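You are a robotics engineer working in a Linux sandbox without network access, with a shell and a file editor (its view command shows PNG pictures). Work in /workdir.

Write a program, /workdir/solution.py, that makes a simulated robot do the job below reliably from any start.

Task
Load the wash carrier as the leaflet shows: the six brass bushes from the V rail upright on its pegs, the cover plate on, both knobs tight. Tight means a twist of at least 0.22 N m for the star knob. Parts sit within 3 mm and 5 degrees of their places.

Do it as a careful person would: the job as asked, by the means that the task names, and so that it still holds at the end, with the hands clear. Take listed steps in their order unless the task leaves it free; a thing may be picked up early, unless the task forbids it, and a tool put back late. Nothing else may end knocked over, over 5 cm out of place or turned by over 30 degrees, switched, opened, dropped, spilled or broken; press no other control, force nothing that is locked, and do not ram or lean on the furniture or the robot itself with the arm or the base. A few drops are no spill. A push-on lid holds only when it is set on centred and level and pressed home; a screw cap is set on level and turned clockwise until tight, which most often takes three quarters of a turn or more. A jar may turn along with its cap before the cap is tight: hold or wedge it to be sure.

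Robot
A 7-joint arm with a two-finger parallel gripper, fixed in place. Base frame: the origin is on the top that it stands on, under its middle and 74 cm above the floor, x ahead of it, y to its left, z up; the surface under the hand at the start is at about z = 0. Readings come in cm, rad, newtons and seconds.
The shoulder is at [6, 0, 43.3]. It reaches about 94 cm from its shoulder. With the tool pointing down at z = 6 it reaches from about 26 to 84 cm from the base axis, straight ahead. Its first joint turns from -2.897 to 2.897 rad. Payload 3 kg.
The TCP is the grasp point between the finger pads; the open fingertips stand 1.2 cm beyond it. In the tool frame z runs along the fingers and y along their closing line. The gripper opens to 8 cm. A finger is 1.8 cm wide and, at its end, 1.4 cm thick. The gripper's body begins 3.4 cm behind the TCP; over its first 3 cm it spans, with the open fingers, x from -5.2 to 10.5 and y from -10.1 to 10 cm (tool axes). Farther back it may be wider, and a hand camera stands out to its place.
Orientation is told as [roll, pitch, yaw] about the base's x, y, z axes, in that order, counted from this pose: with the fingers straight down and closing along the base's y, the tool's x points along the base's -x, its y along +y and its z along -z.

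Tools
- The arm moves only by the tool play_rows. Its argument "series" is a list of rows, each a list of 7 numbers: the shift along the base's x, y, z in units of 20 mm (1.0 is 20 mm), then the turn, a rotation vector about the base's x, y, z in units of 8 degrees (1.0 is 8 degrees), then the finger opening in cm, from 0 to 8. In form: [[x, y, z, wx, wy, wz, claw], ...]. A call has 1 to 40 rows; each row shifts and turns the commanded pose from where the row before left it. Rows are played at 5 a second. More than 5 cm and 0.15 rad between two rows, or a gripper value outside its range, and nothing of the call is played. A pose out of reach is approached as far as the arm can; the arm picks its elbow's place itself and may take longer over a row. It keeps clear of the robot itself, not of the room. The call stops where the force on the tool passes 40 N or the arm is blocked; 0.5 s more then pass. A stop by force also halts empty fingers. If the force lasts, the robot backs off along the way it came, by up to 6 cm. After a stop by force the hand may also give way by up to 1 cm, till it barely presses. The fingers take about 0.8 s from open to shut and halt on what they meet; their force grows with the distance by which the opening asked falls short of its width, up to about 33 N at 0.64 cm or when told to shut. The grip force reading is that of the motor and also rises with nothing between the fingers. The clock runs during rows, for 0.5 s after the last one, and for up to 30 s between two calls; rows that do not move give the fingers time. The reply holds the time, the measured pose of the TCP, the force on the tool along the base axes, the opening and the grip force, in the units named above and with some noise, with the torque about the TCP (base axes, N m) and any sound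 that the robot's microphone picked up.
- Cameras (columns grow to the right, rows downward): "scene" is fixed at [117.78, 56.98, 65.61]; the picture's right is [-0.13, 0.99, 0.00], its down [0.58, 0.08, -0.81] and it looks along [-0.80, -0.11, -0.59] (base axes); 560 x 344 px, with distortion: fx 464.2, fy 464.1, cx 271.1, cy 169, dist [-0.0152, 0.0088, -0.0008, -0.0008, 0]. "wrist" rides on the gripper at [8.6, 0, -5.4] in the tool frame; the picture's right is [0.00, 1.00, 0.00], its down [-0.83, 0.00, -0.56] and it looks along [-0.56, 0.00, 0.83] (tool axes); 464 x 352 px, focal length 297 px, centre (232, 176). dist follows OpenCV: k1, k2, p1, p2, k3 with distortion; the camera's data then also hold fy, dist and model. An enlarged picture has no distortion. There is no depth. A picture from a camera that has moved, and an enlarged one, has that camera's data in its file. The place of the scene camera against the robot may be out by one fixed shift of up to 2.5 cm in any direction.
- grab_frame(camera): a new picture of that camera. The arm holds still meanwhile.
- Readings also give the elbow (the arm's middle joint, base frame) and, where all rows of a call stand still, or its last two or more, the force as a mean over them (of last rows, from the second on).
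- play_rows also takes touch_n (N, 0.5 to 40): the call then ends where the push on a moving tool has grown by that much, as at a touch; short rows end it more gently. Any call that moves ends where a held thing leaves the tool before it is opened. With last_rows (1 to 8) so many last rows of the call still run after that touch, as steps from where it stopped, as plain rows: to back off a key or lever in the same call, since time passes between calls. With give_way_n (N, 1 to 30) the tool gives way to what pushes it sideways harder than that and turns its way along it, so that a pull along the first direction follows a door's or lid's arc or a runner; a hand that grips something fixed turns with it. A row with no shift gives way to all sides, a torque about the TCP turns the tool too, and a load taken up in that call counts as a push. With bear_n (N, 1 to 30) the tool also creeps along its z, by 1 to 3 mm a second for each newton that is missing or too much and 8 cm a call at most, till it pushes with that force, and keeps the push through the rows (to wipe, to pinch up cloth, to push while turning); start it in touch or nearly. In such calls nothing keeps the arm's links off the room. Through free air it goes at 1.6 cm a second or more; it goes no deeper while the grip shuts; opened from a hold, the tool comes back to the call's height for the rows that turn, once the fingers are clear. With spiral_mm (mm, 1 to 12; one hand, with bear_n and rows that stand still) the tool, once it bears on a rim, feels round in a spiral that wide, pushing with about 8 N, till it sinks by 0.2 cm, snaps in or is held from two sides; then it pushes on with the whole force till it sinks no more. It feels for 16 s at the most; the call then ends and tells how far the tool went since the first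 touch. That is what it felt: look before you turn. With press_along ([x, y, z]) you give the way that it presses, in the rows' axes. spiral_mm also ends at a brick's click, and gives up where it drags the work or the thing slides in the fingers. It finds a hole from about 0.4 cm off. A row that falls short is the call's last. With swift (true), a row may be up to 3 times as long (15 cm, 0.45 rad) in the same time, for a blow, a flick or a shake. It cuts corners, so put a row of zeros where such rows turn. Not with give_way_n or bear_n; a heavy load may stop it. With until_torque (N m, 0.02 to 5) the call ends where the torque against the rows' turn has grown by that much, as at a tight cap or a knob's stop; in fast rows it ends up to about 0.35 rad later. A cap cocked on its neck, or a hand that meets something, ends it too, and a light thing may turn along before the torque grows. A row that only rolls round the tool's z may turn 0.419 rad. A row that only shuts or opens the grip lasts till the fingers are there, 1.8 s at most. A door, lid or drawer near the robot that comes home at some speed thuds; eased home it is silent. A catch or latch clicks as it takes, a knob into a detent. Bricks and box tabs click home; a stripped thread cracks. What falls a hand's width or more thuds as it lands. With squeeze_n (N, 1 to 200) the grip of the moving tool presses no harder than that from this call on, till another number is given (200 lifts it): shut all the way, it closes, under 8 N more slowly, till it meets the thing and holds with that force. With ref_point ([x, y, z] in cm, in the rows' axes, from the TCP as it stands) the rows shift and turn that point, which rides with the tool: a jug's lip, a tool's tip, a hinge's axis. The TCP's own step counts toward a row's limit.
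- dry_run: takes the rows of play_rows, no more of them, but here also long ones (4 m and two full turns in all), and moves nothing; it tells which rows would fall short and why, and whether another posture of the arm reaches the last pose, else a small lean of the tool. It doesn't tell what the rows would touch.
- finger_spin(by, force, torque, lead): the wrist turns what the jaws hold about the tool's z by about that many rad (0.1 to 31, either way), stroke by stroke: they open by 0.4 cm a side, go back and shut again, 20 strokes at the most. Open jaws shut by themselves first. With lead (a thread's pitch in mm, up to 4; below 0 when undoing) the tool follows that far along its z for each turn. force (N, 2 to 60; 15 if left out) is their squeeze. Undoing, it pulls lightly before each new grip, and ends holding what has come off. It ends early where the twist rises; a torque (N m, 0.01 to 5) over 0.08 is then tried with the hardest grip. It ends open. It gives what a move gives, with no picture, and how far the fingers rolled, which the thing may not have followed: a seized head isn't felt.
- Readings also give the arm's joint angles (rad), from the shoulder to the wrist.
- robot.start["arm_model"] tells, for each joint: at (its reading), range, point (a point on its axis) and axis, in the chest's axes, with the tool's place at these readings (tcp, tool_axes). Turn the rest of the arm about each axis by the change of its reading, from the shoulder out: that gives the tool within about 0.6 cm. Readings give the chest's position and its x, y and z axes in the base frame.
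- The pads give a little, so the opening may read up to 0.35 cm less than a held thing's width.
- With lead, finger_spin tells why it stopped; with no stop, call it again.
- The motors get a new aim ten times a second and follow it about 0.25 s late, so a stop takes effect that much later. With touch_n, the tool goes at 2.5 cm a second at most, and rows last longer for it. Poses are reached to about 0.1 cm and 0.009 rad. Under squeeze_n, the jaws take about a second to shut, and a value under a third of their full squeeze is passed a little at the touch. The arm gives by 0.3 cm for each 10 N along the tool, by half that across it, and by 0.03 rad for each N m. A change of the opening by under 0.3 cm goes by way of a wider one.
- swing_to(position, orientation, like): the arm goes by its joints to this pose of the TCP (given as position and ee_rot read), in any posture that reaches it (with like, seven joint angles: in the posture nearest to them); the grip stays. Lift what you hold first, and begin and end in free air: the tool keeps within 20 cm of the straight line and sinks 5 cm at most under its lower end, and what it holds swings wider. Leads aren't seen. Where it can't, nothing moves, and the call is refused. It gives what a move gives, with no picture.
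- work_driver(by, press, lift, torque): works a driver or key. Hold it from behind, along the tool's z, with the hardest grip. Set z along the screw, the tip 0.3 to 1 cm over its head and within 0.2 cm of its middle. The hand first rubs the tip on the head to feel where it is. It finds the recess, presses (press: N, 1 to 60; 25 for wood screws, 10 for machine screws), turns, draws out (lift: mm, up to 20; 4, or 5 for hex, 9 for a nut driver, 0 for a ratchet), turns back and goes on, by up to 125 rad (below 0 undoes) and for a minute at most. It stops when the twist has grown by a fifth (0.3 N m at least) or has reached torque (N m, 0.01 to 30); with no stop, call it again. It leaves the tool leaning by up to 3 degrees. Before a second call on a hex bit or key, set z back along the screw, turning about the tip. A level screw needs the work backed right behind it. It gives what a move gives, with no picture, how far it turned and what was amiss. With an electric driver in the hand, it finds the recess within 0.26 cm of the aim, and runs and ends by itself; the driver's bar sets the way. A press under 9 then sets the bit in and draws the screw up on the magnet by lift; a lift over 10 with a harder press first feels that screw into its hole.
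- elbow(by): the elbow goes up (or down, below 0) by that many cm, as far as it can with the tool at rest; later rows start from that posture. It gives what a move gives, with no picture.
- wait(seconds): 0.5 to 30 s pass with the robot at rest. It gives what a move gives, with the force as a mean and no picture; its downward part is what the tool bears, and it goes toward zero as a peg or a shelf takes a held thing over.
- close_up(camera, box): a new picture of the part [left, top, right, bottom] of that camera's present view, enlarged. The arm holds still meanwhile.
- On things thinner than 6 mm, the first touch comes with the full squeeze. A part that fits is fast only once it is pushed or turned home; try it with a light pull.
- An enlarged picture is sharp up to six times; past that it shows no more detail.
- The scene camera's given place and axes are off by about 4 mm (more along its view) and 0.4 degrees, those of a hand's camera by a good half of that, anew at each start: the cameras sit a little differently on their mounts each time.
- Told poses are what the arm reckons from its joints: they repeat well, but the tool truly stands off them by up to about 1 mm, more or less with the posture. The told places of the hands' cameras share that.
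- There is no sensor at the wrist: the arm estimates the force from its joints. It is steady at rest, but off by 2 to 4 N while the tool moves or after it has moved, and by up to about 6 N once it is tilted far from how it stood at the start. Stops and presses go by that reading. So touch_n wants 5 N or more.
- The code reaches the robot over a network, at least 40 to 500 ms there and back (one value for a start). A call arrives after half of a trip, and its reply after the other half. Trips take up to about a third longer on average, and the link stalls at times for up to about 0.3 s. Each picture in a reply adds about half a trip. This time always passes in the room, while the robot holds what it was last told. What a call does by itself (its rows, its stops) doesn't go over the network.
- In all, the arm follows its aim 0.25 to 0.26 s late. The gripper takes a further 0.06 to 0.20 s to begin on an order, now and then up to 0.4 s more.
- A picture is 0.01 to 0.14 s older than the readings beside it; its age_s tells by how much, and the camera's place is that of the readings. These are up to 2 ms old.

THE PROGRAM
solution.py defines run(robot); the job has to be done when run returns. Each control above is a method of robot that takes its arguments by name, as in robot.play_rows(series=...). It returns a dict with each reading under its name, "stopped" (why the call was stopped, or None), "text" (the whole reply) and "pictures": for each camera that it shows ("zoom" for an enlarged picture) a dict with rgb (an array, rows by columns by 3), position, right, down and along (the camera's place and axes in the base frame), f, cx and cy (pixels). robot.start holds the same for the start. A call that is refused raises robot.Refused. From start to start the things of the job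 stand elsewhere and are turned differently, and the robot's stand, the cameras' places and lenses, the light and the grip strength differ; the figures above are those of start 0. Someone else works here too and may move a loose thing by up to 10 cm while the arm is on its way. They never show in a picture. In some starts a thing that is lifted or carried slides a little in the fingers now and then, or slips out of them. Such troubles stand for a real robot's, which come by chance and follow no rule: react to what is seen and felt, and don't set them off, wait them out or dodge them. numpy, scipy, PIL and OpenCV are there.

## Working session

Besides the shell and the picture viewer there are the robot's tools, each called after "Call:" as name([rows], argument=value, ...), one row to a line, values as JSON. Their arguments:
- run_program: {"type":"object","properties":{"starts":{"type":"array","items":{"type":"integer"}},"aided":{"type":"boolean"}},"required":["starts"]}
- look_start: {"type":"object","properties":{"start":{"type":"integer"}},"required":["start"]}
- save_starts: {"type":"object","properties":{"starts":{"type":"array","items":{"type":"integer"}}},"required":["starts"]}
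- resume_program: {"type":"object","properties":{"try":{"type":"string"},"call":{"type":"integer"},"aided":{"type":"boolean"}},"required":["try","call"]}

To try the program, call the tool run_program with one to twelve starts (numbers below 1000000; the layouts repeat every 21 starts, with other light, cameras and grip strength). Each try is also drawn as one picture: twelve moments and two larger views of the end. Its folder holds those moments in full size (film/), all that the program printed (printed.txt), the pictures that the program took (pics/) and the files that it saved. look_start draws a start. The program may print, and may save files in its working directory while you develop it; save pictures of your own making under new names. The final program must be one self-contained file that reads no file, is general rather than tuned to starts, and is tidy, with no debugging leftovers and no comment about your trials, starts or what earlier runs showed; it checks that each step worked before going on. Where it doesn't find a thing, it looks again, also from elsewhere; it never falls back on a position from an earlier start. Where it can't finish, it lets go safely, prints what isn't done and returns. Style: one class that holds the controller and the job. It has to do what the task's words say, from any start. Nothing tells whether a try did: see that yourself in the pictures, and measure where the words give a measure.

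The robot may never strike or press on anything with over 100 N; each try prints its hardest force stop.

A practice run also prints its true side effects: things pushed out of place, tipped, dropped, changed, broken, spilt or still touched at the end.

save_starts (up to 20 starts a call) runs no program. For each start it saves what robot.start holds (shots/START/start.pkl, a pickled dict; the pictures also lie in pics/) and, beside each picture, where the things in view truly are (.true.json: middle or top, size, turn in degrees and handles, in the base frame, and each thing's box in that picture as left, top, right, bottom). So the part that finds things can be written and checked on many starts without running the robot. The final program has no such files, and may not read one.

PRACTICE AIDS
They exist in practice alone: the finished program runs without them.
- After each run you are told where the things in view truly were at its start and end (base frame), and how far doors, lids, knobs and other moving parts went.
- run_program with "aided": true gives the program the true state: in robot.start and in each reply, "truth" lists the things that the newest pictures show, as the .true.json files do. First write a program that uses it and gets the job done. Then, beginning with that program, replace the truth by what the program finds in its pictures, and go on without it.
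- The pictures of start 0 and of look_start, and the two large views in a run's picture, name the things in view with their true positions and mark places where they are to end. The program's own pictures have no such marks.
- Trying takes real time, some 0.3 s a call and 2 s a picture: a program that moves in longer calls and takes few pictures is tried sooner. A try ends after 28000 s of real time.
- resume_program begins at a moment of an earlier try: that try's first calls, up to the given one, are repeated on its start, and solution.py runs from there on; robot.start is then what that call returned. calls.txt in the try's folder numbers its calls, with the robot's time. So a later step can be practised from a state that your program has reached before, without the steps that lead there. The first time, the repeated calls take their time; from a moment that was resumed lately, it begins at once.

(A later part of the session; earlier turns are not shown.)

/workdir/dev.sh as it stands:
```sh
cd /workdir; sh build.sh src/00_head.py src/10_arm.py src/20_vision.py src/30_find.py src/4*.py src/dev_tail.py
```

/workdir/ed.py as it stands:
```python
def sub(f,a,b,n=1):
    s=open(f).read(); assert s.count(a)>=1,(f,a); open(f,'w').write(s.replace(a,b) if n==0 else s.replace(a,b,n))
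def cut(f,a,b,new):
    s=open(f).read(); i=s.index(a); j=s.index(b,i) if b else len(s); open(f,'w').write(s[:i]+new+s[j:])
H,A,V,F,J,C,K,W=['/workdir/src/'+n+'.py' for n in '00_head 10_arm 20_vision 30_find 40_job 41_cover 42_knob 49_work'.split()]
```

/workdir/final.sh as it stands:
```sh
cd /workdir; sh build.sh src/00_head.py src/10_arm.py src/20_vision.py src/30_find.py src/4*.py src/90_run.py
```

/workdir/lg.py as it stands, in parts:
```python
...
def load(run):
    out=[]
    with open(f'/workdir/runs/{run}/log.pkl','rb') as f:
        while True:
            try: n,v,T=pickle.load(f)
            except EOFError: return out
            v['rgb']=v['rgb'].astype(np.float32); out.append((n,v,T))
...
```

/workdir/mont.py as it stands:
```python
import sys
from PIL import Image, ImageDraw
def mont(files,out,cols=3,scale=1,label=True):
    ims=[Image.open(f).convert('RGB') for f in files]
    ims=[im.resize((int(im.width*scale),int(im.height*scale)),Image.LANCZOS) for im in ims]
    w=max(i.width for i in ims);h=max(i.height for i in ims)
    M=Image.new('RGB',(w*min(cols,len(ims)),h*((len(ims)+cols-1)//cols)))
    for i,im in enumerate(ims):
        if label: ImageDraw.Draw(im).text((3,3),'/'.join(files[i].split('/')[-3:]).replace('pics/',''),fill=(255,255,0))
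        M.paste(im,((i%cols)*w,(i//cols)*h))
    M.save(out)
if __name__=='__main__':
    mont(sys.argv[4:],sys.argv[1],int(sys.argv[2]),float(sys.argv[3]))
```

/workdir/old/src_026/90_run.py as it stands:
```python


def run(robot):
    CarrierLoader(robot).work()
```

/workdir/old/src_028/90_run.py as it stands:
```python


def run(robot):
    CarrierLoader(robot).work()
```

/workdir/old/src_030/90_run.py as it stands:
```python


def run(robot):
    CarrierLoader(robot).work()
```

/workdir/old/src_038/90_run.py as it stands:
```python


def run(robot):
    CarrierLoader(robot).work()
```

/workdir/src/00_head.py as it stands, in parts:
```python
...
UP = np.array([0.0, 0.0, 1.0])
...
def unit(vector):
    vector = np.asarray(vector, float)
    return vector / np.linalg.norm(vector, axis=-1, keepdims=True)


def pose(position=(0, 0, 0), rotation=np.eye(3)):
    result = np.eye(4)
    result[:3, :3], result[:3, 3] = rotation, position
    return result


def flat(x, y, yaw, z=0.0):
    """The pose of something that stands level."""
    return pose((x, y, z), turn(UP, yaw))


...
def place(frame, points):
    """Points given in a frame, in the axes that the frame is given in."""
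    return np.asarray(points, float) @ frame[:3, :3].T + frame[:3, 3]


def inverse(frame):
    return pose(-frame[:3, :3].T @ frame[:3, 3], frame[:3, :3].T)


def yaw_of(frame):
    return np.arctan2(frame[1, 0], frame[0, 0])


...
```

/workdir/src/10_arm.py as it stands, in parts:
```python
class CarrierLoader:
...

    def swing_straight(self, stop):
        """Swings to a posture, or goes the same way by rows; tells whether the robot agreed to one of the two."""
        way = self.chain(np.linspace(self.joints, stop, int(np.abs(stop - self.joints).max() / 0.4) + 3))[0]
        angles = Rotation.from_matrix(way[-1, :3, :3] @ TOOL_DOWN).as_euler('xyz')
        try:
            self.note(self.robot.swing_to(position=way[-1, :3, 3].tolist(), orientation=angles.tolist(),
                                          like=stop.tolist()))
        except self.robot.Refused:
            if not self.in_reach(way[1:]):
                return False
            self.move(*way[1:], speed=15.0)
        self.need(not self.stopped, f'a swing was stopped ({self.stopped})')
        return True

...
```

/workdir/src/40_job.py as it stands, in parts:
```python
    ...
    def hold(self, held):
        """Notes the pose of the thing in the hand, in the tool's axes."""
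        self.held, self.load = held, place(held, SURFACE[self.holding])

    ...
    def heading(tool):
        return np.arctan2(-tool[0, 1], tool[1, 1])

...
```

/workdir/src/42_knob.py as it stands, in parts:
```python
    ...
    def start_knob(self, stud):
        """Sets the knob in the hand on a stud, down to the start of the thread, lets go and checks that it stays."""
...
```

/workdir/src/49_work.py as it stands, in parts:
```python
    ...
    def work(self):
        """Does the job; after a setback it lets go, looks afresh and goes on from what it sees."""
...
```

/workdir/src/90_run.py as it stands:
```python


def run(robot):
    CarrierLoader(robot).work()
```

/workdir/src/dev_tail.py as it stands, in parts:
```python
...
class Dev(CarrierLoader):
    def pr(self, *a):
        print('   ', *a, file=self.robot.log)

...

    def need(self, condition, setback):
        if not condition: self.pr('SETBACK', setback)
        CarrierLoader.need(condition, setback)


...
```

```bash
cd /workdir && python - <<'EOF'
from ed import *
sub('/workdir/src/dev_tail.py','''    def need(self, condition, setback):''','''    def swing_straight(self, stop):
        r = super().swing_straight(stop)
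        self.pr('leg', r, 'off %.3f' % np.abs(self.joints - stop).max())
        return r

    def need(self, condition, setback):''')
EOF
echo "039_start93 256" > resume.txt
cat > dev_main.py <<'EOF'
import json
j = json.load(open('/workdir/runs/038_start93/pics/294_zoom.json'))
t = pose(j['position'], Rotation.from_matrix(np.c_[j['right'], j['down'], j['along']]).as_matrix()) @ inverse(m.camera_on_tool)
t[:3, 3] = (30.8, -2.1, 1.7)
up = unit(t[:3, :3].T @ UP * (1, 0, 1))
m.holding, m.opening, m.false_bushes = 'knob', 0.0, []
m.hold(pose(place(inverse(t), (30.8, -2.1, 0)) * (1, 0, 1), np.c_[np.cross((0, 1, 0), up), (0, 1, 0), up]))
m.knobs, m.knobs_on = [], [0]
j = json.load(open('/workdir/runs/038_start93/pics/284_zoom.json'))
t = pose(j['position'], Rotation.from_matrix(np.c_[j['right'], j['down'], j['along']]).as_matrix()) @ inverse(m.camera_on_tool)
m.stud_axes = {0: flat(*place(inverse(m.carrier), (17.17, -31.84, 0))[:2], m.heading(t) - yaw_of(m.carrier))}
m.start_knob(1)
m.work()
EOF
sh dev.sh
```

```text
(no output)
```

Call:
resume_program(try="038_start93", call=256)

```text
start 93: the program ran to its end; ended at 1195 s after 134 calls; force stops 0; side effects: none; picture: runs/043_start93/film.png
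truly, at the start (base frame, cm): wash carrier middle [27.3, -41.2, 5.2], turned -43.0 degrees; brass bush middle [27.6, -13.4, 5.9], turned 45.0 degrees; brass bush middle [33.0, -18.8, 5.9], turned 45.0 degrees; brass bush middle [38.3, -24.2, 5.9], turned 45.0 degrees; brass bush middle [43.7, -29.6, 5.9], turned 45.0 degrees; brass bush middle [49.1, -34.9, 5.9], turned 45.0 degrees; brass bush middle [54.4, -40.3, 5.9], turned 45.0 degrees; blue cover plate middle [54.9, -67.8, 2.2], turned 138.0 degrees; star knob middle [9.0, -28.9, 1.1], turned -171.0 degrees; star knob middle [30.8, -2.1, 1.1], turned -98.0 degrees; leaflet middle [55.7, -18.9, 13.3], turned -45.0 degrees
truly, at the end (base frame, cm): wash carrier middle [27.4, -41.2, 5.2], turned -43.0 degrees; brass bush middle [30.8, -50.2, 4.8], turned 2.0 degrees; brass bush middle [24.3, -44.3, 4.8], turned 2.0 degrees; brass bush middle [18.2, -38.4, 4.8], turned 47.0 degrees; brass bush middle [36.5, -43.8, 4.8], turned 92.0 degrees; brass bush middle [30.4, -38.1, 4.8], turned 2.0 degrees; brass bush middle [24.0, -32.2, 4.8], turned 2.0 degrees; blue cover plate middle [27.4, -41.2, 10.3], turned 137.0 degrees; star knob middle [17.2, -31.8, 9.8], turned -133.0 degrees; star knob middle [37.5, -50.6, 9.8], turned -173.0 degrees
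state /workdir/runs/039_start93/state_256.pkl
Done: the bushes stand on their pegs, the cover is on and both knobs are tight.
```

```bash
cd /workdir && sh final.sh; sed -n 1,24p runs/043_start93/log.txt | cut -c1-170; grep -h "leg" runs/043_start93/log.txt | awk '{print $4}' | sort -n | tr '\n' ' '; grep -h "SETBACK\|knob on stud" runs/043_start93/log.txt | cut -c1-90; grep -h "finge" runs/043_start93/log.txt | sed 's/ p \[.*gap/ gap/' | cut -c1-260
```

```text
== 257 start_knob (1,)
    plans start_knob 16 16 0.2s cost 0.7 room 1.8 [-0.44  0.64 -0.53  2.09  0.55  0.42 -2.97]
258 610s swing swing_straight<swing_straight  p [39.46, -28.9, 16.23] r [  0.97 -11.    94.02] f [0.8, 1.2, -1.3] gap 3.41 24.0 
    leg True off 0.050
259 613s swing swing_straight<swing_straight  p [37.37, -50.7, 16.22] r [-0.17  8.08 92.3 ] f [1.5, -0.3, 0.2] gap 3.41 23.7 
    leg True off 0.050
    fit <genexpr> 0.92 [ 37.34 -50.84  14.79] 72.65 by [-0.03 -0.25  0.14]
    fit <genexpr> 0.92 [ 37.34 -50.84  14.78] 72.62 by [-0.04 -0.22  0.17]
    fit <genexpr> 0.92 [ 37.34 -50.85  14.79] 72.68 by [-0.04 -0.2   0.21]
    fit <genexpr> 0.95 [ 37.34 -50.85  14.8 ] 72.53 by [-0.03 -0.23  0.19]
    fit <genexpr> 0.95 [ 37.34 -50.85  14.8 ] 132.54 by [-0.03 -0.24  0.19]
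    held knob True moved [ 0.18  0.04 -0.24] 0.0 at [ 37.34 -50.84  14.79] 92.3 tilt 0.2
262 616s play_ lower<start_knob {'touch_n': 20} p [37.56, -50.55, 12.56] r [ 0.29  7.96 91.9 ] f [1.3, 0.8, -0.7] gap 3.41 23.2 
263 619s play_ lower<start_knob {'touch_n': 13.0} p [37.46, -50.49, 11.08] r [-0.11  8.59 91.79] f [2.2, 0.5, -0.6] gap 3.38 24.4 stopped in row 9: the force on the tool 
264 620s play_ grip<release  p [37.49, -50.61, 11.09] r [-0.11  8.59 91.79] f [1.4, 0.3, -0.2] gap 5.59 0.0 
265 622s play_ start_knob<method  p [37.45, -50.54, 16.11] r [ 0.    8.59 91.9 ] f [1.1, -0.3, -1.9] gap 5.59 0.1 
    plans look_at_knob 16 13 0.3s cost 0.3 room 0.8 [-1.1   0.57  0.08  2.03 -0.08  0.55 -2.96]
266 624s swing swing_straight<swing_straight  p [37.42, -50.7, 16.38] r [  0.29   0.   114.48] f [1.7, -0.5, 0.4] gap 5.59 0.1 
    leg True off 0.024
    best look_at_knob 0.98
    fit look_at_knob 0.99 [ 37.43 -50.54   9.52] 134.63 by [-0.04  0.01  0.  ]
    knob on stud [13.8  0. ] [ 37.43 -50.54   9.52] gap 0.77 cover
== 268 survey ()
269 628s play_ survey<method  p [37.43, -50.69, 26.39] r [  0.29   0.11 114.48] f [1.2, -0.1, 0.3] gap 5.59 0.2 
0.005 0.006 0.007 0.008 0.011 0.011 0.013 0.013 0.014 0.015 0.015 0.016 0.016 0.017 0.018 0.019 0.019 0.019 0.023 0.024 0.025 0.033 0.034 0.037 0.044 0.050 0.050 0.051 0.059 0.117 0.221     knob on stud [13.8  0. ] [ 37.43 -50.54   9.52] gap 0.77 cover
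    knob on stud [-13.88   0.05] [ 17.16 -31.83   9.54] gap 0.79 cover
    knob on stud [-13.88   0.05] [ 17.16 -31.83   9.22] gap 0.47 cover
    knob on stud [-13.88   0.05] [ 17.17 -31.86   8.89] gap 0.14 cover
    knob on stud [13.7   0.14] [ 37.42 -50.55   9.55] gap 0.80 cover
    knob on stud [13.7   0.14] [ 37.41 -50.55   9.21] gap 0.46 cover
    knob on stud [13.7   0.14] [ 37.43 -50.54   8.9 ] gap 0.15 cover
    knob on stud [13.7   0.14] [ 37.42 -50.54   8.9 ] gap 0.15 cover
    knob on stud [13.7   0.14] [ 37.44 -50.54   8.81] gap 0.06 cover
    knob on stud [13.7   0.14] [ 37.44 -50.54   8.76] gap 0.01 cover
    knob on stud [-13.88   0.05] [ 17.17 -31.86   8.91] gap 0.16 cover
    knob on stud [-13.88   0.05] [ 17.17 -31.84   8.83] gap 0.08 cover
    knob on stud [-13.88   0.05] [ 17.2  -31.84   8.82] gap 0.07 cover
    knob on stud [-13.88   0.05] [ 17.2  -31.84   8.83] gap 0.08 cover
    knob on stud [13.7   0.14] [ 37.41 -50.54   8.75] gap 0.00 cover
    knob on stud [13.7   0.14] [ 37.42 -50.55   8.77] gap 0.02 cover
    knob on stud [-13.88   0.05] [ 17.16 -31.83   8.77] gap 0.02 cover
    knob on stud [-13.88   0.05] [ 17.17 -31.81   8.73] gap -0.02 cover
281 716s finge spin<run_down {'by': 16.0, 'force': 15, 'torque': 0.35, 'lead': 1.25} gap 5.23 0.0 
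289 789s finge spin<run_down {'by': 16.0, 'force': 15, 'torque': 0.35, 'lead': 1.25} gap 5.36 0.1 
301 863s finge spin<run_down {'by': 16.0, 'force': 15, 'torque': 0.35, 'lead': 1.25} gap 5.28 0.1 
310 932s finge spin<run_down {'by': 16.0, 'force': 15, 'torque': 0.35, 'lead': 1.25} gap 5.36 0.1 
322 959s finge spin<tighten {'by': 4.71238898038469, 'force': 60, 'torque': 0.35, 'lead': 1.25} gap 5.15 0.0 
331 992s finge spin<tighten {'by': 4.71238898038469, 'force': 60, 'torque': 0.35, 'lead': 1.25} gap 5.15 0.1 the twist at the wrist rose to the torque asked for
343 1041s finge spin<tighten {'by': 4.71238898038469, 'force': 60, 'torque': 0.35, 'lead': 1.25} gap 5.15 0.0 
351 1070s finge spin<tighten {'by': 4.71238898038469, 'force': 60, 'torque': 0.35, 'lead': 1.25} gap 5.15 0.0 the twist at the wrist rose to the torque asked for
359 1096s finge spin<tighten {'by': 4.71238898038469, 'force': 60, 'torque': 0.35, 'lead': 1.25} gap 5.28 0.2 the twist at the wrist rose to the torque asked for
371 1129s finge spin<tighten {'by': 4.71238898038469, 'force': 60, 'torque': 0.35, 'lead': 1.25} gap 5.15 0.0 the twist at the wrist rose to the torque asked for
383 1185s finge spin<tighten {'by': 4.71238898038469, 'force': 60, 'torque': 0.35, 'lead': 1.25} gap 5.25 0.1 the twist at the wrist rose to the torque asked for
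```

```bash
cd /workdir && echo "m.work()" > dev_main.py && sh final.sh && awk 'length>120{print FILENAME": "FNR}' solution.py; cp solution.py old/final_044.py; tail -4 solution.py; grep -c "^class " solution.py; grep -n "open(\|pickle\|truth\|imwrite" solution.py
```

```text
def run(robot):
    CarrierLoader(robot).work()
1
```

Call:
run_program(starts=[98,99,100,101,102,103,104,105,106,107,108,109])

```text
start 98: the program ran to its end; ended at 1130 s after 375 calls; force stops 0; side effects: none; picture: runs/044_start98/film.png
truly, at the start (base frame, cm): wash carrier middle [52.7, -3.0, 5.2], turned 3.0 degrees; brass bush middle [29.0, 15.0, 5.9], turned 90.0 degrees; brass bush middle [36.6, 15.0, 5.9], turned 90.0 degrees; brass bush middle [44.2, 15.0, 5.9], turned 90.0 degrees; brass bush middle [51.8, 15.0, 5.9], turned 90.0 degrees; brass bush middle [59.4, 15.0, 5.9], turned 90.0 degrees; brass bush middle [67.0, 15.0, 5.9], turned 90.0 degrees; blue cover plate middle [90.3, 7.3, 2.2], turned 126.0 degrees; star knob middle [27.4, 3.5, 1.1], turned -2.0 degrees; star knob middle [22.2, -6.5, 1.1], turned -39.0 degrees
truly, at the end (base frame, cm): wash carrier middle [52.7, -3.0, 5.2], turned 3.0 degrees; brass bush middle [61.6, -6.7, 4.8], turned 48.0 degrees; brass bush middle [53.0, -7.2, 4.8], turned 49.0 degrees; brass bush middle [44.4, -7.7, 4.8], turned 94.0 degrees; brass bush middle [61.0, 1.7, 4.8], turned 139.0 degrees; brass bush middle [52.5, 1.3, 4.8], turned 138.0 degrees; brass bush middle [43.9, 0.9, 4.8], turned 93.0 degrees; blue cover plate middle [52.8, -3.0, 10.3], turned 3.0 degrees; star knob middle [38.9, -3.7, 9.8], turned 3.0 degrees; star knob middle [66.5, -2.2, 9.8], turned -157.0 degrees
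Done: the bushes stand on their pegs, the cover is on and both knobs are tight.

start 99: the simulator could not run this start; take another

start 100: the program ran to its end; ended at 1109 s after 417 calls; force stops 0; side effects: none; picture: runs/044_start100/film.png
truly, at the start (base frame, cm): wash carrier middle [44.5, -5.5, 5.2], turned 0.0 degrees; brass bush middle [29.0, 15.0, 5.9], turned 90.0 degrees; brass bush middle [36.6, 15.0, 5.9], turned 90.0 degrees; brass bush middle [44.2, 15.0, 5.9], turned 90.0 degrees; brass bush middle [51.8, 15.0, 5.9], turned 90.0 degrees; brass bush middle [59.4, 15.0, 5.9], turned 90.0 degrees; brass bush middle [67.0, 15.0, 5.9], turned 90.0 degrees; blue cover plate middle [84.9, 9.4, 2.2], turned 95.0 degrees; star knob middle [39.9, 8.6, 1.1], turned -131.0 degrees; star knob middle [21.1, -3.2, 1.1], turned 39.0 degrees
truly, at the end (base frame, cm): wash carrier middle [44.5, -5.6, 5.2], turned 0.0 degrees; brass bush middle [53.1, -9.9, 4.8], turned -134.0 degrees; brass bush middle [44.6, -9.8, 4.8], turned -45.0 degrees; brass bush middle [35.9, -9.9, 4.8], turned -89.0 degrees; brass bush middle [53.1, -1.2, 4.8], turned -44.0 degrees; brass bush middle [44.5, -1.2, 4.8], turned -44.0 degrees; brass bush middle [35.8, -1.3, 4.8], turned -89.0 degrees; blue cover plate middle [44.5, -5.5, 10.3], turned -180.0 degrees; star knob middle [58.3, -5.5, 9.8], turned 58.0 degrees; star knob middle [30.7, -5.7, 9.8], turned 98.0 degrees; leaflet middle [45.9, 39.2, 13.3], turned 1.0 degrees
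Done: the bushes stand on their pegs, the cover is on and both knobs are tight.

start 101: the program ran to its end; ended at 1023 s after 374 calls; force stops 0; side effects: none; picture: runs/044_start101/film.png
truly, at the start (base frame, cm): wash carrier middle [33.9, -40.0, 5.2], turned -39.0 degrees; brass bush middle [31.1, -9.9, 5.9], turned 45.0 degrees; brass bush middle [36.5, -15.3, 5.9], turned 45.0 degrees; brass bush middle [41.9, -20.6, 5.9], turned 45.0 degrees; brass bush middle [47.2, -26.0, 5.9], turned 45.0 degrees; brass bush middle [52.6, -31.4, 5.9], turned 45.0 degrees; brass bush middle [58.0, -36.8, 5.9], turned 45.0 degrees; blue cover plate middle [68.6, -55.1, 2.2], turned -171.0 degrees; star knob middle [28.9, 0.4, 1.1], turned -155.0 degrees; star knob middle [20.6, -19.1, 1.1], turned -60.0 degrees; leaflet middle [61.2, -7.5, 13.3], turned -42.0 degrees
truly, at the end (base frame, cm): wash carrier middle [33.9, -40.0, 5.2], turned -39.0 degrees; brass bush middle [37.9, -48.8, 4.8], turned 6.0 degrees; brass bush middle [31.3, -43.4, 4.8], turned 6.0 degrees; brass bush middle [24.6, -38.0, 4.8], turned 51.0 degrees; brass bush middle [43.3, -42.0, 4.8], turned 96.0 degrees; brass bush middle [36.6, -36.7, 4.8], turned 6.0 degrees; brass bush middle [29.9, -31.3, 4.8], turned 7.0 degrees; blue cover plate middle [33.9, -40.1, 10.3], turned -39.0 degrees; star knob middle [44.7, -48.6, 9.8], turned 106.0 degrees; star knob middle [23.1, -31.4, 9.8], turned 27.0 degrees
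Done: the bushes stand on their pegs, the cover is on and both knobs are tight.

start 102: the program ran to its end; ended at 1173 s after 443 calls; force stops 0; side effects: none; picture: runs/044_start102/film.png
truly, at the start (base frame, cm): wash carrier middle [46.7, -11.5, 5.2], turned 6.0 degrees; brass bush middle [29.0, 5.0, 5.9], turned 90.0 degrees; brass bush middle [36.6, 5.0, 5.9], turned 90.0 degrees; brass bush middle [44.2, 5.0, 5.9], turned 90.0 degrees; brass bush middle [51.8, 5.0, 5.9], turned 90.0 degrees; brass bush middle [59.4, 5.0, 5.9], turned 90.0 degrees; brass bush middle [67.0, 5.0, 5.9], turned 90.0 degrees; blue cover plate middle [82.9, -12.2, 2.2], turned 21.0 degrees; star knob middle [26.5, -9.4, 1.1], turned 14.0 degrees; star knob middle [23.5, -21.6, 1.1], turned -134.0 degrees; leaflet middle [49.8, 23.4, 13.3], turned -3.0 degrees
truly, at the end (base frame, cm): wash carrier middle [46.7, -11.5, 5.2], turned 6.0 degrees; brass bush middle [55.7, -14.9, 4.8], turned 51.0 degrees; brass bush middle [47.1, -15.8, 4.8], turned 51.0 degrees; brass bush middle [38.6, -16.6, 4.8], turned 100.0 degrees; brass bush middle [54.8, -6.4, 4.8], turned 141.0 degrees; brass bush middle [46.2, -7.2, 4.8], turned 51.0 degrees; brass bush middle [37.7, -8.1, 4.8], turned 96.0 degrees; blue cover plate middle [46.6, -11.5, 10.3], turned -174.0 degrees; star knob middle [60.4, -10.1, 9.8], turned -72.0 degrees; star knob middle [32.9, -12.9, 9.8], turned -105.0 degrees; leaflet middle [49.8, 23.4, 13.3], turned -3.0 degrees
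Setback: the knob slipped out of the fingers.
Setback: the knob slipped out of the fingers.
Done: the bushes stand on their pegs, the cover is on and both knobs are tight.

start 103: the program ran to its end; ended at 1004 s after 379 calls; force stops 0; side effects: none; picture: runs/044_start103/film.png
truly, at the start (base frame, cm): wash carrier middle [44.9, -1.8, 5.2], turned -163.0 degrees; brass bush middle [29.0, 15.0, 5.9], turned 90.0 degrees; brass bush middle [36.6, 15.0, 5.9], turned 90.0 degrees; brass bush middle [44.2, 15.0, 5.9], turned 90.0 degrees; brass bush middle [51.8, 15.0, 5.9], turned 90.0 degrees; brass bush middle [59.4, 15.0, 5.9], turned 90.0 degrees; brass bush middle [67.0, 15.0, 5.9], turned 90.0 degrees; blue cover plate middle [89.9, 2.1, 2.2], turned 156.0 degrees; star knob middle [41.8, 21.1, 1.1], turned -162.0 degrees; star knob middle [16.4, 10.0, 1.1], turned 16.0 degrees; leaflet middle [51.4, 37.9, 13.3], turned -10.0 degrees; work gloves middle [6.2, 39.1, 1.3], turned 8.0 degrees
truly, at the end (base frame, cm): wash carrier middle [44.9, -1.8, 5.2], turned -163.0 degrees; brass bush middle [54.4, -3.3, 4.8], turned -118.0 degrees; brass bush middle [46.3, -5.8, 4.8], turned -118.0 degrees; brass bush middle [38.0, -8.4, 4.8], turned -73.0 degrees; brass bush middle [51.8, 4.9, 4.8], turned -163.0 degrees; brass bush middle [43.7, 2.3, 4.8], turned -118.0 degrees; brass bush middle [35.4, -0.3, 4.8], turned -118.0 degrees; blue cover plate middle [44.9, -1.7, 10.3], turned 17.0 degrees; star knob middle [58.1, 2.3, 9.8], turned 97.0 degrees; star knob middle [31.7, -5.9, 9.8], turned -9.0 degrees; leaflet middle [51.4, 37.9, 13.3], turned -10.0 degrees
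Done: the bushes stand on their pegs, the cover is on and both knobs are tight.

start 104: the program ran to its end; ended at 1056 s after 393 calls; force stops 0; side effects: none; picture: runs/044_start104/film.png
truly, at the start (base frame, cm): wash carrier middle [42.7, 39.4, 5.2], turned 46.0 degrees; brass bush middle [9.9, 31.1, 5.9], turned 135.0 degrees; brass bush middle [15.3, 36.5, 5.9], turned 135.0 degrees; brass bush middle [20.6, 41.9, 5.9], turned 135.0 degrees; brass bush middle [26.0, 47.2, 5.9], turned 135.0 degrees; brass bush middle [31.4, 52.6, 5.9], turned 135.0 degrees; brass bush middle [36.8, 58.0, 5.9], turned 135.0 degrees; blue cover plate middle [60.4, 64.9, 2.2], turned 157.0 degrees; star knob middle [29.3, 16.7, 1.1], turned -72.0 degrees; star knob middle [18.1, 11.5, 1.1], turned 10.0 degrees; leaflet middle [7.5, 62.9, 13.3], turned 45.0 degrees
truly, at the end (base frame, cm): wash carrier middle [42.7, 39.4, 5.2], turned 46.0 degrees; brass bush middle [51.8, 42.7, 4.8], turned 92.0 degrees; brass bush middle [45.8, 36.4, 4.8], turned -178.0 degrees; brass bush middle [39.9, 30.2, 4.8], turned 136.0 degrees; brass bush middle [45.6, 48.6, 4.8], turned -179.0 degrees; brass bush middle [39.7, 42.3, 4.8], turned -179.0 degrees; brass bush middle [33.8, 36.1, 4.8], turned 136.0 degrees; blue cover plate middle [42.7, 39.3, 10.3], turned -134.0 degrees; star knob middle [33.2, 29.4, 9.8], turned -48.0 degrees; star knob middle [52.2, 49.3, 9.8], turned -130.0 degrees
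Done: the bushes stand on their pegs, the cover is on and both knobs are tight.

start 105: the program ran to its end; ended at 1178 s after 399 calls; force stops 0; side effects: none; picture: runs/044_start105/film.png
truly, at the start (base frame, cm): wash carrier middle [42.3, 37.1, 5.2], turned 31.0 degrees; brass bush middle [9.9, 31.1, 5.9], turned 135.0 degrees; brass bush middle [15.3, 36.5, 5.9], turned 135.0 degrees; brass bush middle [20.6, 41.9, 5.9], turned 135.0 degrees; brass bush middle [26.0, 47.2, 5.9], turned 135.0 degrees; brass bush middle [31.4, 52.6, 5.9], turned 135.0 degrees; brass bush middle [36.8, 58.0, 5.9], turned 135.0 degrees; blue cover plate middle [55.2, 67.1, 2.2], turned 129.0 degrees; star knob middle [27.8, 17.9, 1.1], turned 103.0 degrees; star knob middle [21.0, 23.1, 1.1], turned 85.0 degrees; leaflet middle [6.6, 54.9, 13.3], turned 45.0 degrees
truly, at the end (base frame, cm): wash carrier middle [42.3, 37.0, 5.2], turned 31.0 degrees; brass bush middle [52.0, 37.8, 4.8], turned -104.0 degrees; brass bush middle [44.4, 33.3, 4.8], turned 166.0 degrees; brass bush middle [37.1, 29.0, 4.8], turned 128.0 degrees; brass bush middle [47.4, 45.1, 4.8], turned 166.0 degrees; brass bush middle [40.0, 40.7, 4.8], turned 167.0 degrees; brass bush middle [32.7, 36.3, 4.8], turned 121.0 degrees; blue cover plate middle [42.2, 37.0, 10.3], turned -149.0 degrees; star knob middle [54.1, 44.2, 9.8], turned -19.0 degrees; star knob middle [30.5, 29.9, 9.8], turned 84.0 degrees
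Done: the bushes stand on their pegs, the cover is on and both knobs are tight.

start 106: the program ran to its end; ended at 978 s after 386 calls; force stops 0; side effects: none; picture: runs/044_start106/film.png
truly, at the start (base frame, cm): wash carrier middle [23.4, -43.7, 5.2], turned -48.0 degrees; brass bush middle [24.0, -17.0, 5.9], turned 45.0 degrees; brass bush middle [29.4, -22.3, 5.9], turned 45.0 degrees; brass bush middle [34.8, -27.7, 5.9], turned 45.0 degrees; brass bush middle [40.2, -33.1, 5.9], turned 45.0 degrees; brass bush middle [45.5, -38.5, 5.9], turned 45.0 degrees; brass bush middle [50.9, -43.8, 5.9], turned 45.0 degrees; blue cover plate middle [49.0, -66.7, 2.2], turned -53.0 degrees; star knob middle [27.2, -11.6, 1.1], turned 55.0 degrees; star knob middle [9.6, -21.7, 1.1], turned -121.0 degrees; leaflet middle [53.0, -15.6, 13.3], turned -39.0 degrees; nail brush middle [79.5, -32.2, 1.7], turned 25.0 degrees
truly, at the end (base frame, cm): wash carrier middle [23.4, -43.7, 5.2], turned -48.0 degrees; brass bush middle [25.9, -52.9, 4.8], turned 177.0 degrees; brass bush middle [20.2, -46.6, 4.8], turned 87.0 degrees; brass bush middle [14.4, -40.2, 4.8], turned 87.0 degrees; brass bush middle [32.3, -47.3, 4.8], turned -93.0 degrees; brass bush middle [26.5, -40.9, 4.8], turned 177.0 degrees; brass bush middle [20.9, -34.5, 4.8], turned 42.0 degrees; blue cover plate middle [23.5, -43.7, 10.3], turned -48.0 degrees; star knob middle [32.6, -54.0, 9.8], turned 8.0 degrees; star knob middle [14.1, -33.5, 9.8], turned -118.0 degrees; leaflet middle [53.0, -15.6, 13.3], turned -39.0 degrees
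Setback: the cover slipped out of the fingers.
Done: the bushes stand on their pegs, the cover is on and both knobs are tight.

start 107: the program ran to its end; ended at 1209 s after 454 calls; force stops 0; side effects: none; picture: runs/044_start107/film.png
truly, at the start (base frame, cm): wash carrier middle [47.4, -12.6, 5.2], turned -1.0 degrees; brass bush middle [29.0, 5.0, 5.9], turned 90.0 degrees; brass bush middle [36.6, 5.0, 5.9], turned 90.0 degrees; brass bush middle [44.2, 5.0, 5.9], turned 90.0 degrees; brass bush middle [51.8, 5.0, 5.9], turned 90.0 degrees; brass bush middle [59.4, 5.0, 5.9], turned 90.0 degrees; brass bush middle [67.0, 5.0, 5.9], turned 90.0 degrees; blue cover plate middle [90.4, 0.0, 2.2], turned -129.0 degrees; star knob middle [27.4, -4.5, 1.1], turned 132.0 degrees; star knob middle [16.1, -13.1, 1.1], turned -68.0 degrees; leaflet middle [51.3, 31.3, 13.3], turned 2.0 degrees
truly, at the end (base frame, cm): wash carrier middle [47.4, -12.6, 5.2], turned -1.0 degrees; brass bush middle [55.9, -17.0, 4.8], turned -136.0 degrees; brass bush middle [47.3, -16.8, 4.8], turned -133.0 degrees; brass bush middle [38.7, -16.7, 4.8], turned -87.0 degrees; brass bush middle [56.1, -8.5, 4.8], turned 179.0 degrees; brass bush middle [47.5, -8.3, 4.8], turned -136.0 degrees; brass bush middle [38.8, -8.2, 4.8], turned -91.0 degrees; blue cover plate middle [47.4, -12.6, 10.3], turned -1.0 degrees; star knob middle [33.6, -12.4, 9.8], turned 97.0 degrees; star knob middle [61.2, -12.9, 9.8], turned -161.0 degrees
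Done: the bushes stand on their pegs, the cover is on and both knobs are tight.

start 108: the program ran to its end; ended at 1232 s after 401 calls; force stops 0; side effects: none; picture: runs/044_start108/film.png
truly, at the start (base frame, cm): wash carrier middle [47.0, -12.0, 5.2], turned 2.0 degrees; brass bush middle [29.0, 5.0, 5.9], turned 90.0 degrees; brass bush middle [36.6, 5.0, 5.9], turned 90.0 degrees; brass bush middle [44.2, 5.0, 5.9], turned 90.0 degrees; brass bush middle [51.8, 5.0, 5.9], turned 90.0 degrees; brass bush middle [59.4, 5.0, 5.9], turned 90.0 degrees; brass bush middle [67.0, 5.0, 5.9], turned 90.0 degrees; blue cover plate middle [87.9, -15.8, 2.2], turned -178.0 degrees; star knob middle [21.7, -15.2, 1.1], turned 77.0 degrees; star knob middle [22.6, -9.2, 1.1], turned -5.0 degrees
truly, at the end (base frame, cm): wash carrier middle [47.0, -12.0, 5.2], turned 2.0 degrees; brass bush middle [55.8, -15.9, 4.8], turned 48.0 degrees; brass bush middle [47.2, -16.2, 4.8], turned 47.0 degrees; brass bush middle [38.7, -16.7, 4.8], turned 92.0 degrees; brass bush middle [55.5, -7.4, 4.8], turned 137.0 degrees; brass bush middle [46.9, -7.7, 4.8], turned 47.0 degrees; brass bush middle [38.3, -8.0, 4.8], turned 92.0 degrees; blue cover plate middle [47.0, -11.9, 10.3], turned 2.0 degrees; star knob middle [33.2, -12.6, 9.8], turned 40.0 degrees; star knob middle [60.8, -11.5, 9.8], turned -120.0 degrees; leaflet middle [48.7, 27.4, 13.3], turned -6.0 degrees
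Setback: the knob could not be gripped.
Done: the bushes stand on their pegs, the cover is on and both knobs are tight.

start 109: the program ran to its end; ended at 1186 s after 399 calls; force stops 0; side effects: none; picture: runs/044_start109/film.png
truly, at the start (base frame, cm): wash carrier middle [25.8, -42.7, 5.2], turned -32.0 degrees; brass bush middle [24.0, -17.0, 5.9], turned 45.0 degrees; brass bush middle [29.4, -22.3, 5.9], turned 45.0 degrees; brass bush middle [34.8, -27.7, 5.9], turned 45.0 degrees; brass bush middle [40.2, -33.1, 5.9], turned 45.0 degrees; brass bush middle [45.5, -38.5, 5.9], turned 45.0 degrees; brass bush middle [50.9, -43.8, 5.9], turned 45.0 degrees; blue cover plate middle [55.5, -68.0, 2.2], turned -136.0 degrees; star knob middle [2.8, -23.9, 1.1], turned -74.0 degrees; star knob middle [9.5, -28.6, 1.1], turned 127.0 degrees
truly, at the end (base frame, cm): wash carrier middle [25.8, -42.7, 5.2], turned -32.0 degrees; brass bush middle [30.9, -51.0, 4.8], turned 13.0 degrees; brass bush middle [23.6, -46.4, 4.8], turned 13.0 degrees; brass bush middle [16.3, -41.8, 4.8], turned 57.0 degrees; brass bush middle [35.3, -43.6, 4.8], turned 103.0 degrees; brass bush middle [28.1, -39.2, 4.8], turned 12.0 degrees; brass bush middle [20.8, -34.6, 4.8], turned 12.0 degrees; blue cover plate middle [25.8, -42.8, 10.3], turned 148.0 degrees; star knob middle [37.5, -50.1, 9.8], turned -131.0 degrees; star knob middle [14.1, -35.4, 9.8], turned 133.0 degrees
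Done: the bushes stand on their pegs, the cover is on and both knobs are tight.
```

```bash
cd /workdir && cmp solution.py old/final_044.py && cmp solution.py runs/044_start109/solution.py && echo same && grep -n "#" solution.py | grep -v -- "-----" | head; grep -n -i "start [0-9]\|trial\|debug\|print(" solution.py
cat > tmp/tol.py <<'EOF'
import numpy as np
E={98:((52.7,-3.0,3),[(61.6,-6.7),(53.0,-7.2),(44.4,-7.7),(61.0,1.7),(52.5,1.3),(43.9,0.9)],(52.8,-3.0)),
100:((44.5,-5.6,0),[(53.1,-9.9),(44.6,-9.8),(35.9,-9.9),(53.1,-1.2),(44.5,-1.2),(35.8,-1.3)],(44.5,-5.5)),
101:((33.9,-40.0,-39),[(37.9,-48.8),(31.3,-43.4),(24.6,-38.0),(43.3,-42.0),(36.6,-36.7),(29.9,-31.3)],(33.9,-40.1)),
102:((46.7,-11.5,6),[(55.7,-14.9),(47.1,-15.8),(38.6,-16.6),(54.8,-6.4),(46.2,-7.2),(37.7,-8.1)],(46.6,-11.5)),
103:((44.9,-1.8,-163),[(54.4,-3.3),(46.3,-5.8),(38.0,-8.4),(51.8,4.9),(43.7,2.3),(35.4,-0.3)],(44.9,-1.7)),
104:((42.7,39.4,46),[(51.8,42.7),(45.8,36.4),(39.9,30.2),(45.6,48.6),(39.7,42.3),(33.8,36.1)],(42.7,39.3)),
105:((42.3,37.0,31),[(52.0,37.8),(44.4,33.3),(37.1,29.0),(47.4,45.1),(40.0,40.7),(32.7,36.3)],(42.2,37.0)),
106:((23.4,-43.7,-48),[(25.9,-52.9),(20.2,-46.6),(14.4,-40.2),(32.3,-47.3),(26.5,-40.9),(20.9,-34.5)],(23.5,-43.7)),
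107:((47.4,-12.6,-1),[(55.9,-17.0),(47.3,-16.8),(38.7,-16.7),(56.1,-8.5),(47.5,-8.3),(38.8,-8.2)],(47.4,-12.6)),
108:((47.0,-12.0,2),[(55.8,-15.9),(47.2,-16.2),(38.7,-16.7),(55.5,-7.4),(46.9,-7.7),(38.3,-8.0)],(47.0,-11.9)),
109:((25.8,-42.7,-32),[(30.9,-51.0),(23.6,-46.4),(16.3,-41.8),(35.3,-43.6),(28.1,-39.2),(20.8,-34.6)],(25.8,-42.8))}
P=np.array([[x,y] for y in (4.3,-4.3) for x in (-8.6,0,8.6)])
for s,((x,y,a),B,c) in E.items():
    a=np.radians(a); Q=P@np.array([[np.cos(a),np.sin(a)],[-np.sin(a),np.cos(a)]])+(x,y)
    d=np.linalg.norm(np.array(B)[:,None]-Q,axis=2)
    print(s,'pegs',len(set(d.argmin(1))),'worst bush mm %.1f'%(10*d.min(1).max()),'cover mm %.1f'%(10*np.hypot(c[0]-x,c[1]-y)))
EOF
python tmp/tol.py; python mont.py tmp/s.png 4 0.7 $(for d in runs/044_start{98,100,101,102,103,104,105,106,107,108,109}; do ls $d/pics/*_wrist.png | tail -1; done)
```

```text
same
1908:                print('Done: the bushes stand on their pegs, the cover is on and both knobs are tight.')
1911:                print(f'Setback: {setback}.')
1915:        print(f'Not done: {self.still_to_do()}.')
98 pegs 6 worst bush mm 1.7 cover mm 1.0
100 pegs 6 worst bush mm 1.4 cover mm 1.0
101 pegs 6 worst bush mm 1.2 cover mm 1.0
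102 pegs 6 worst bush mm 0.8 cover mm 1.0
103 pegs 6 worst bush mm 1.8 cover mm 1.0
104 pegs 6 worst bush mm 2.0 cover mm 1.0
105 pegs 6 worst bush mm 1.3 cover mm 1.0
106 pegs 6 worst bush mm 1.2 cover mm 1.0
107 pegs 6 worst bush mm 1.0 cover mm 0.0
108 pegs 6 worst bush mm 1.8 cover mm 1.0
109 pegs 6 worst bush mm 1.5 cover mm 1.0
```

View /workdir/tmp/s.png

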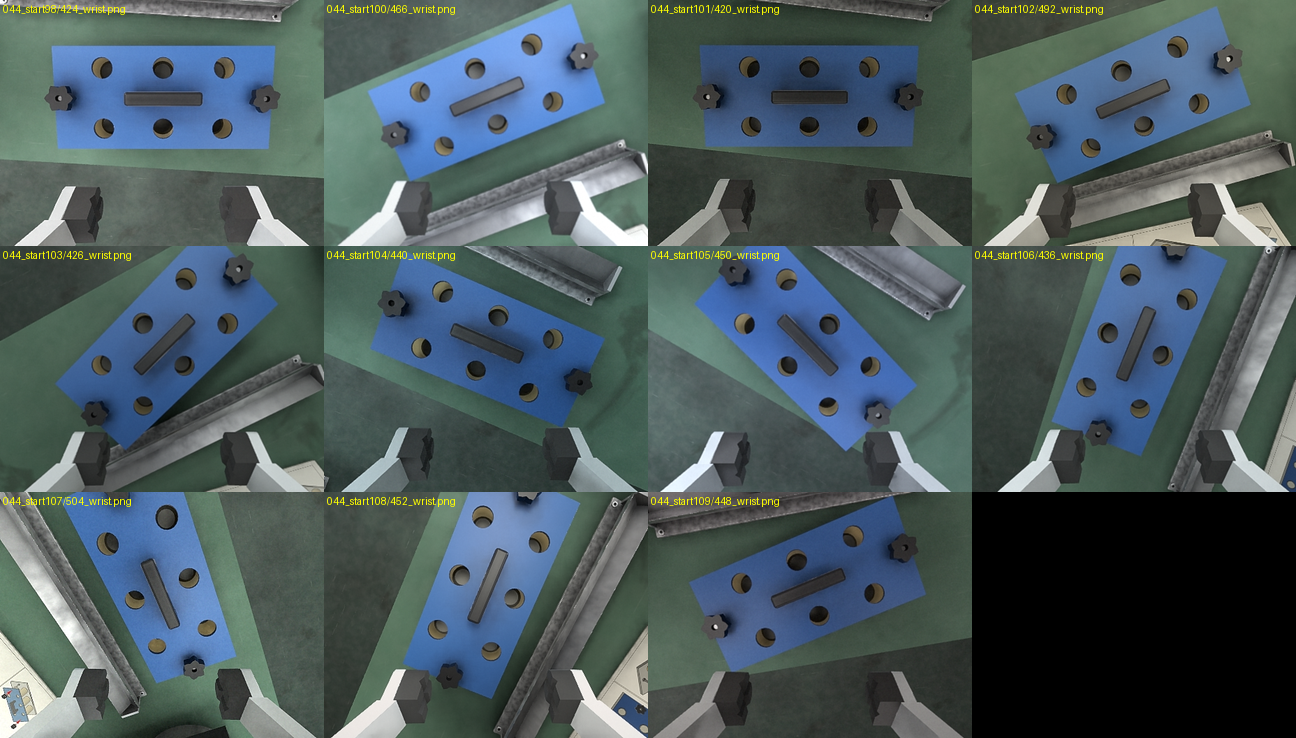

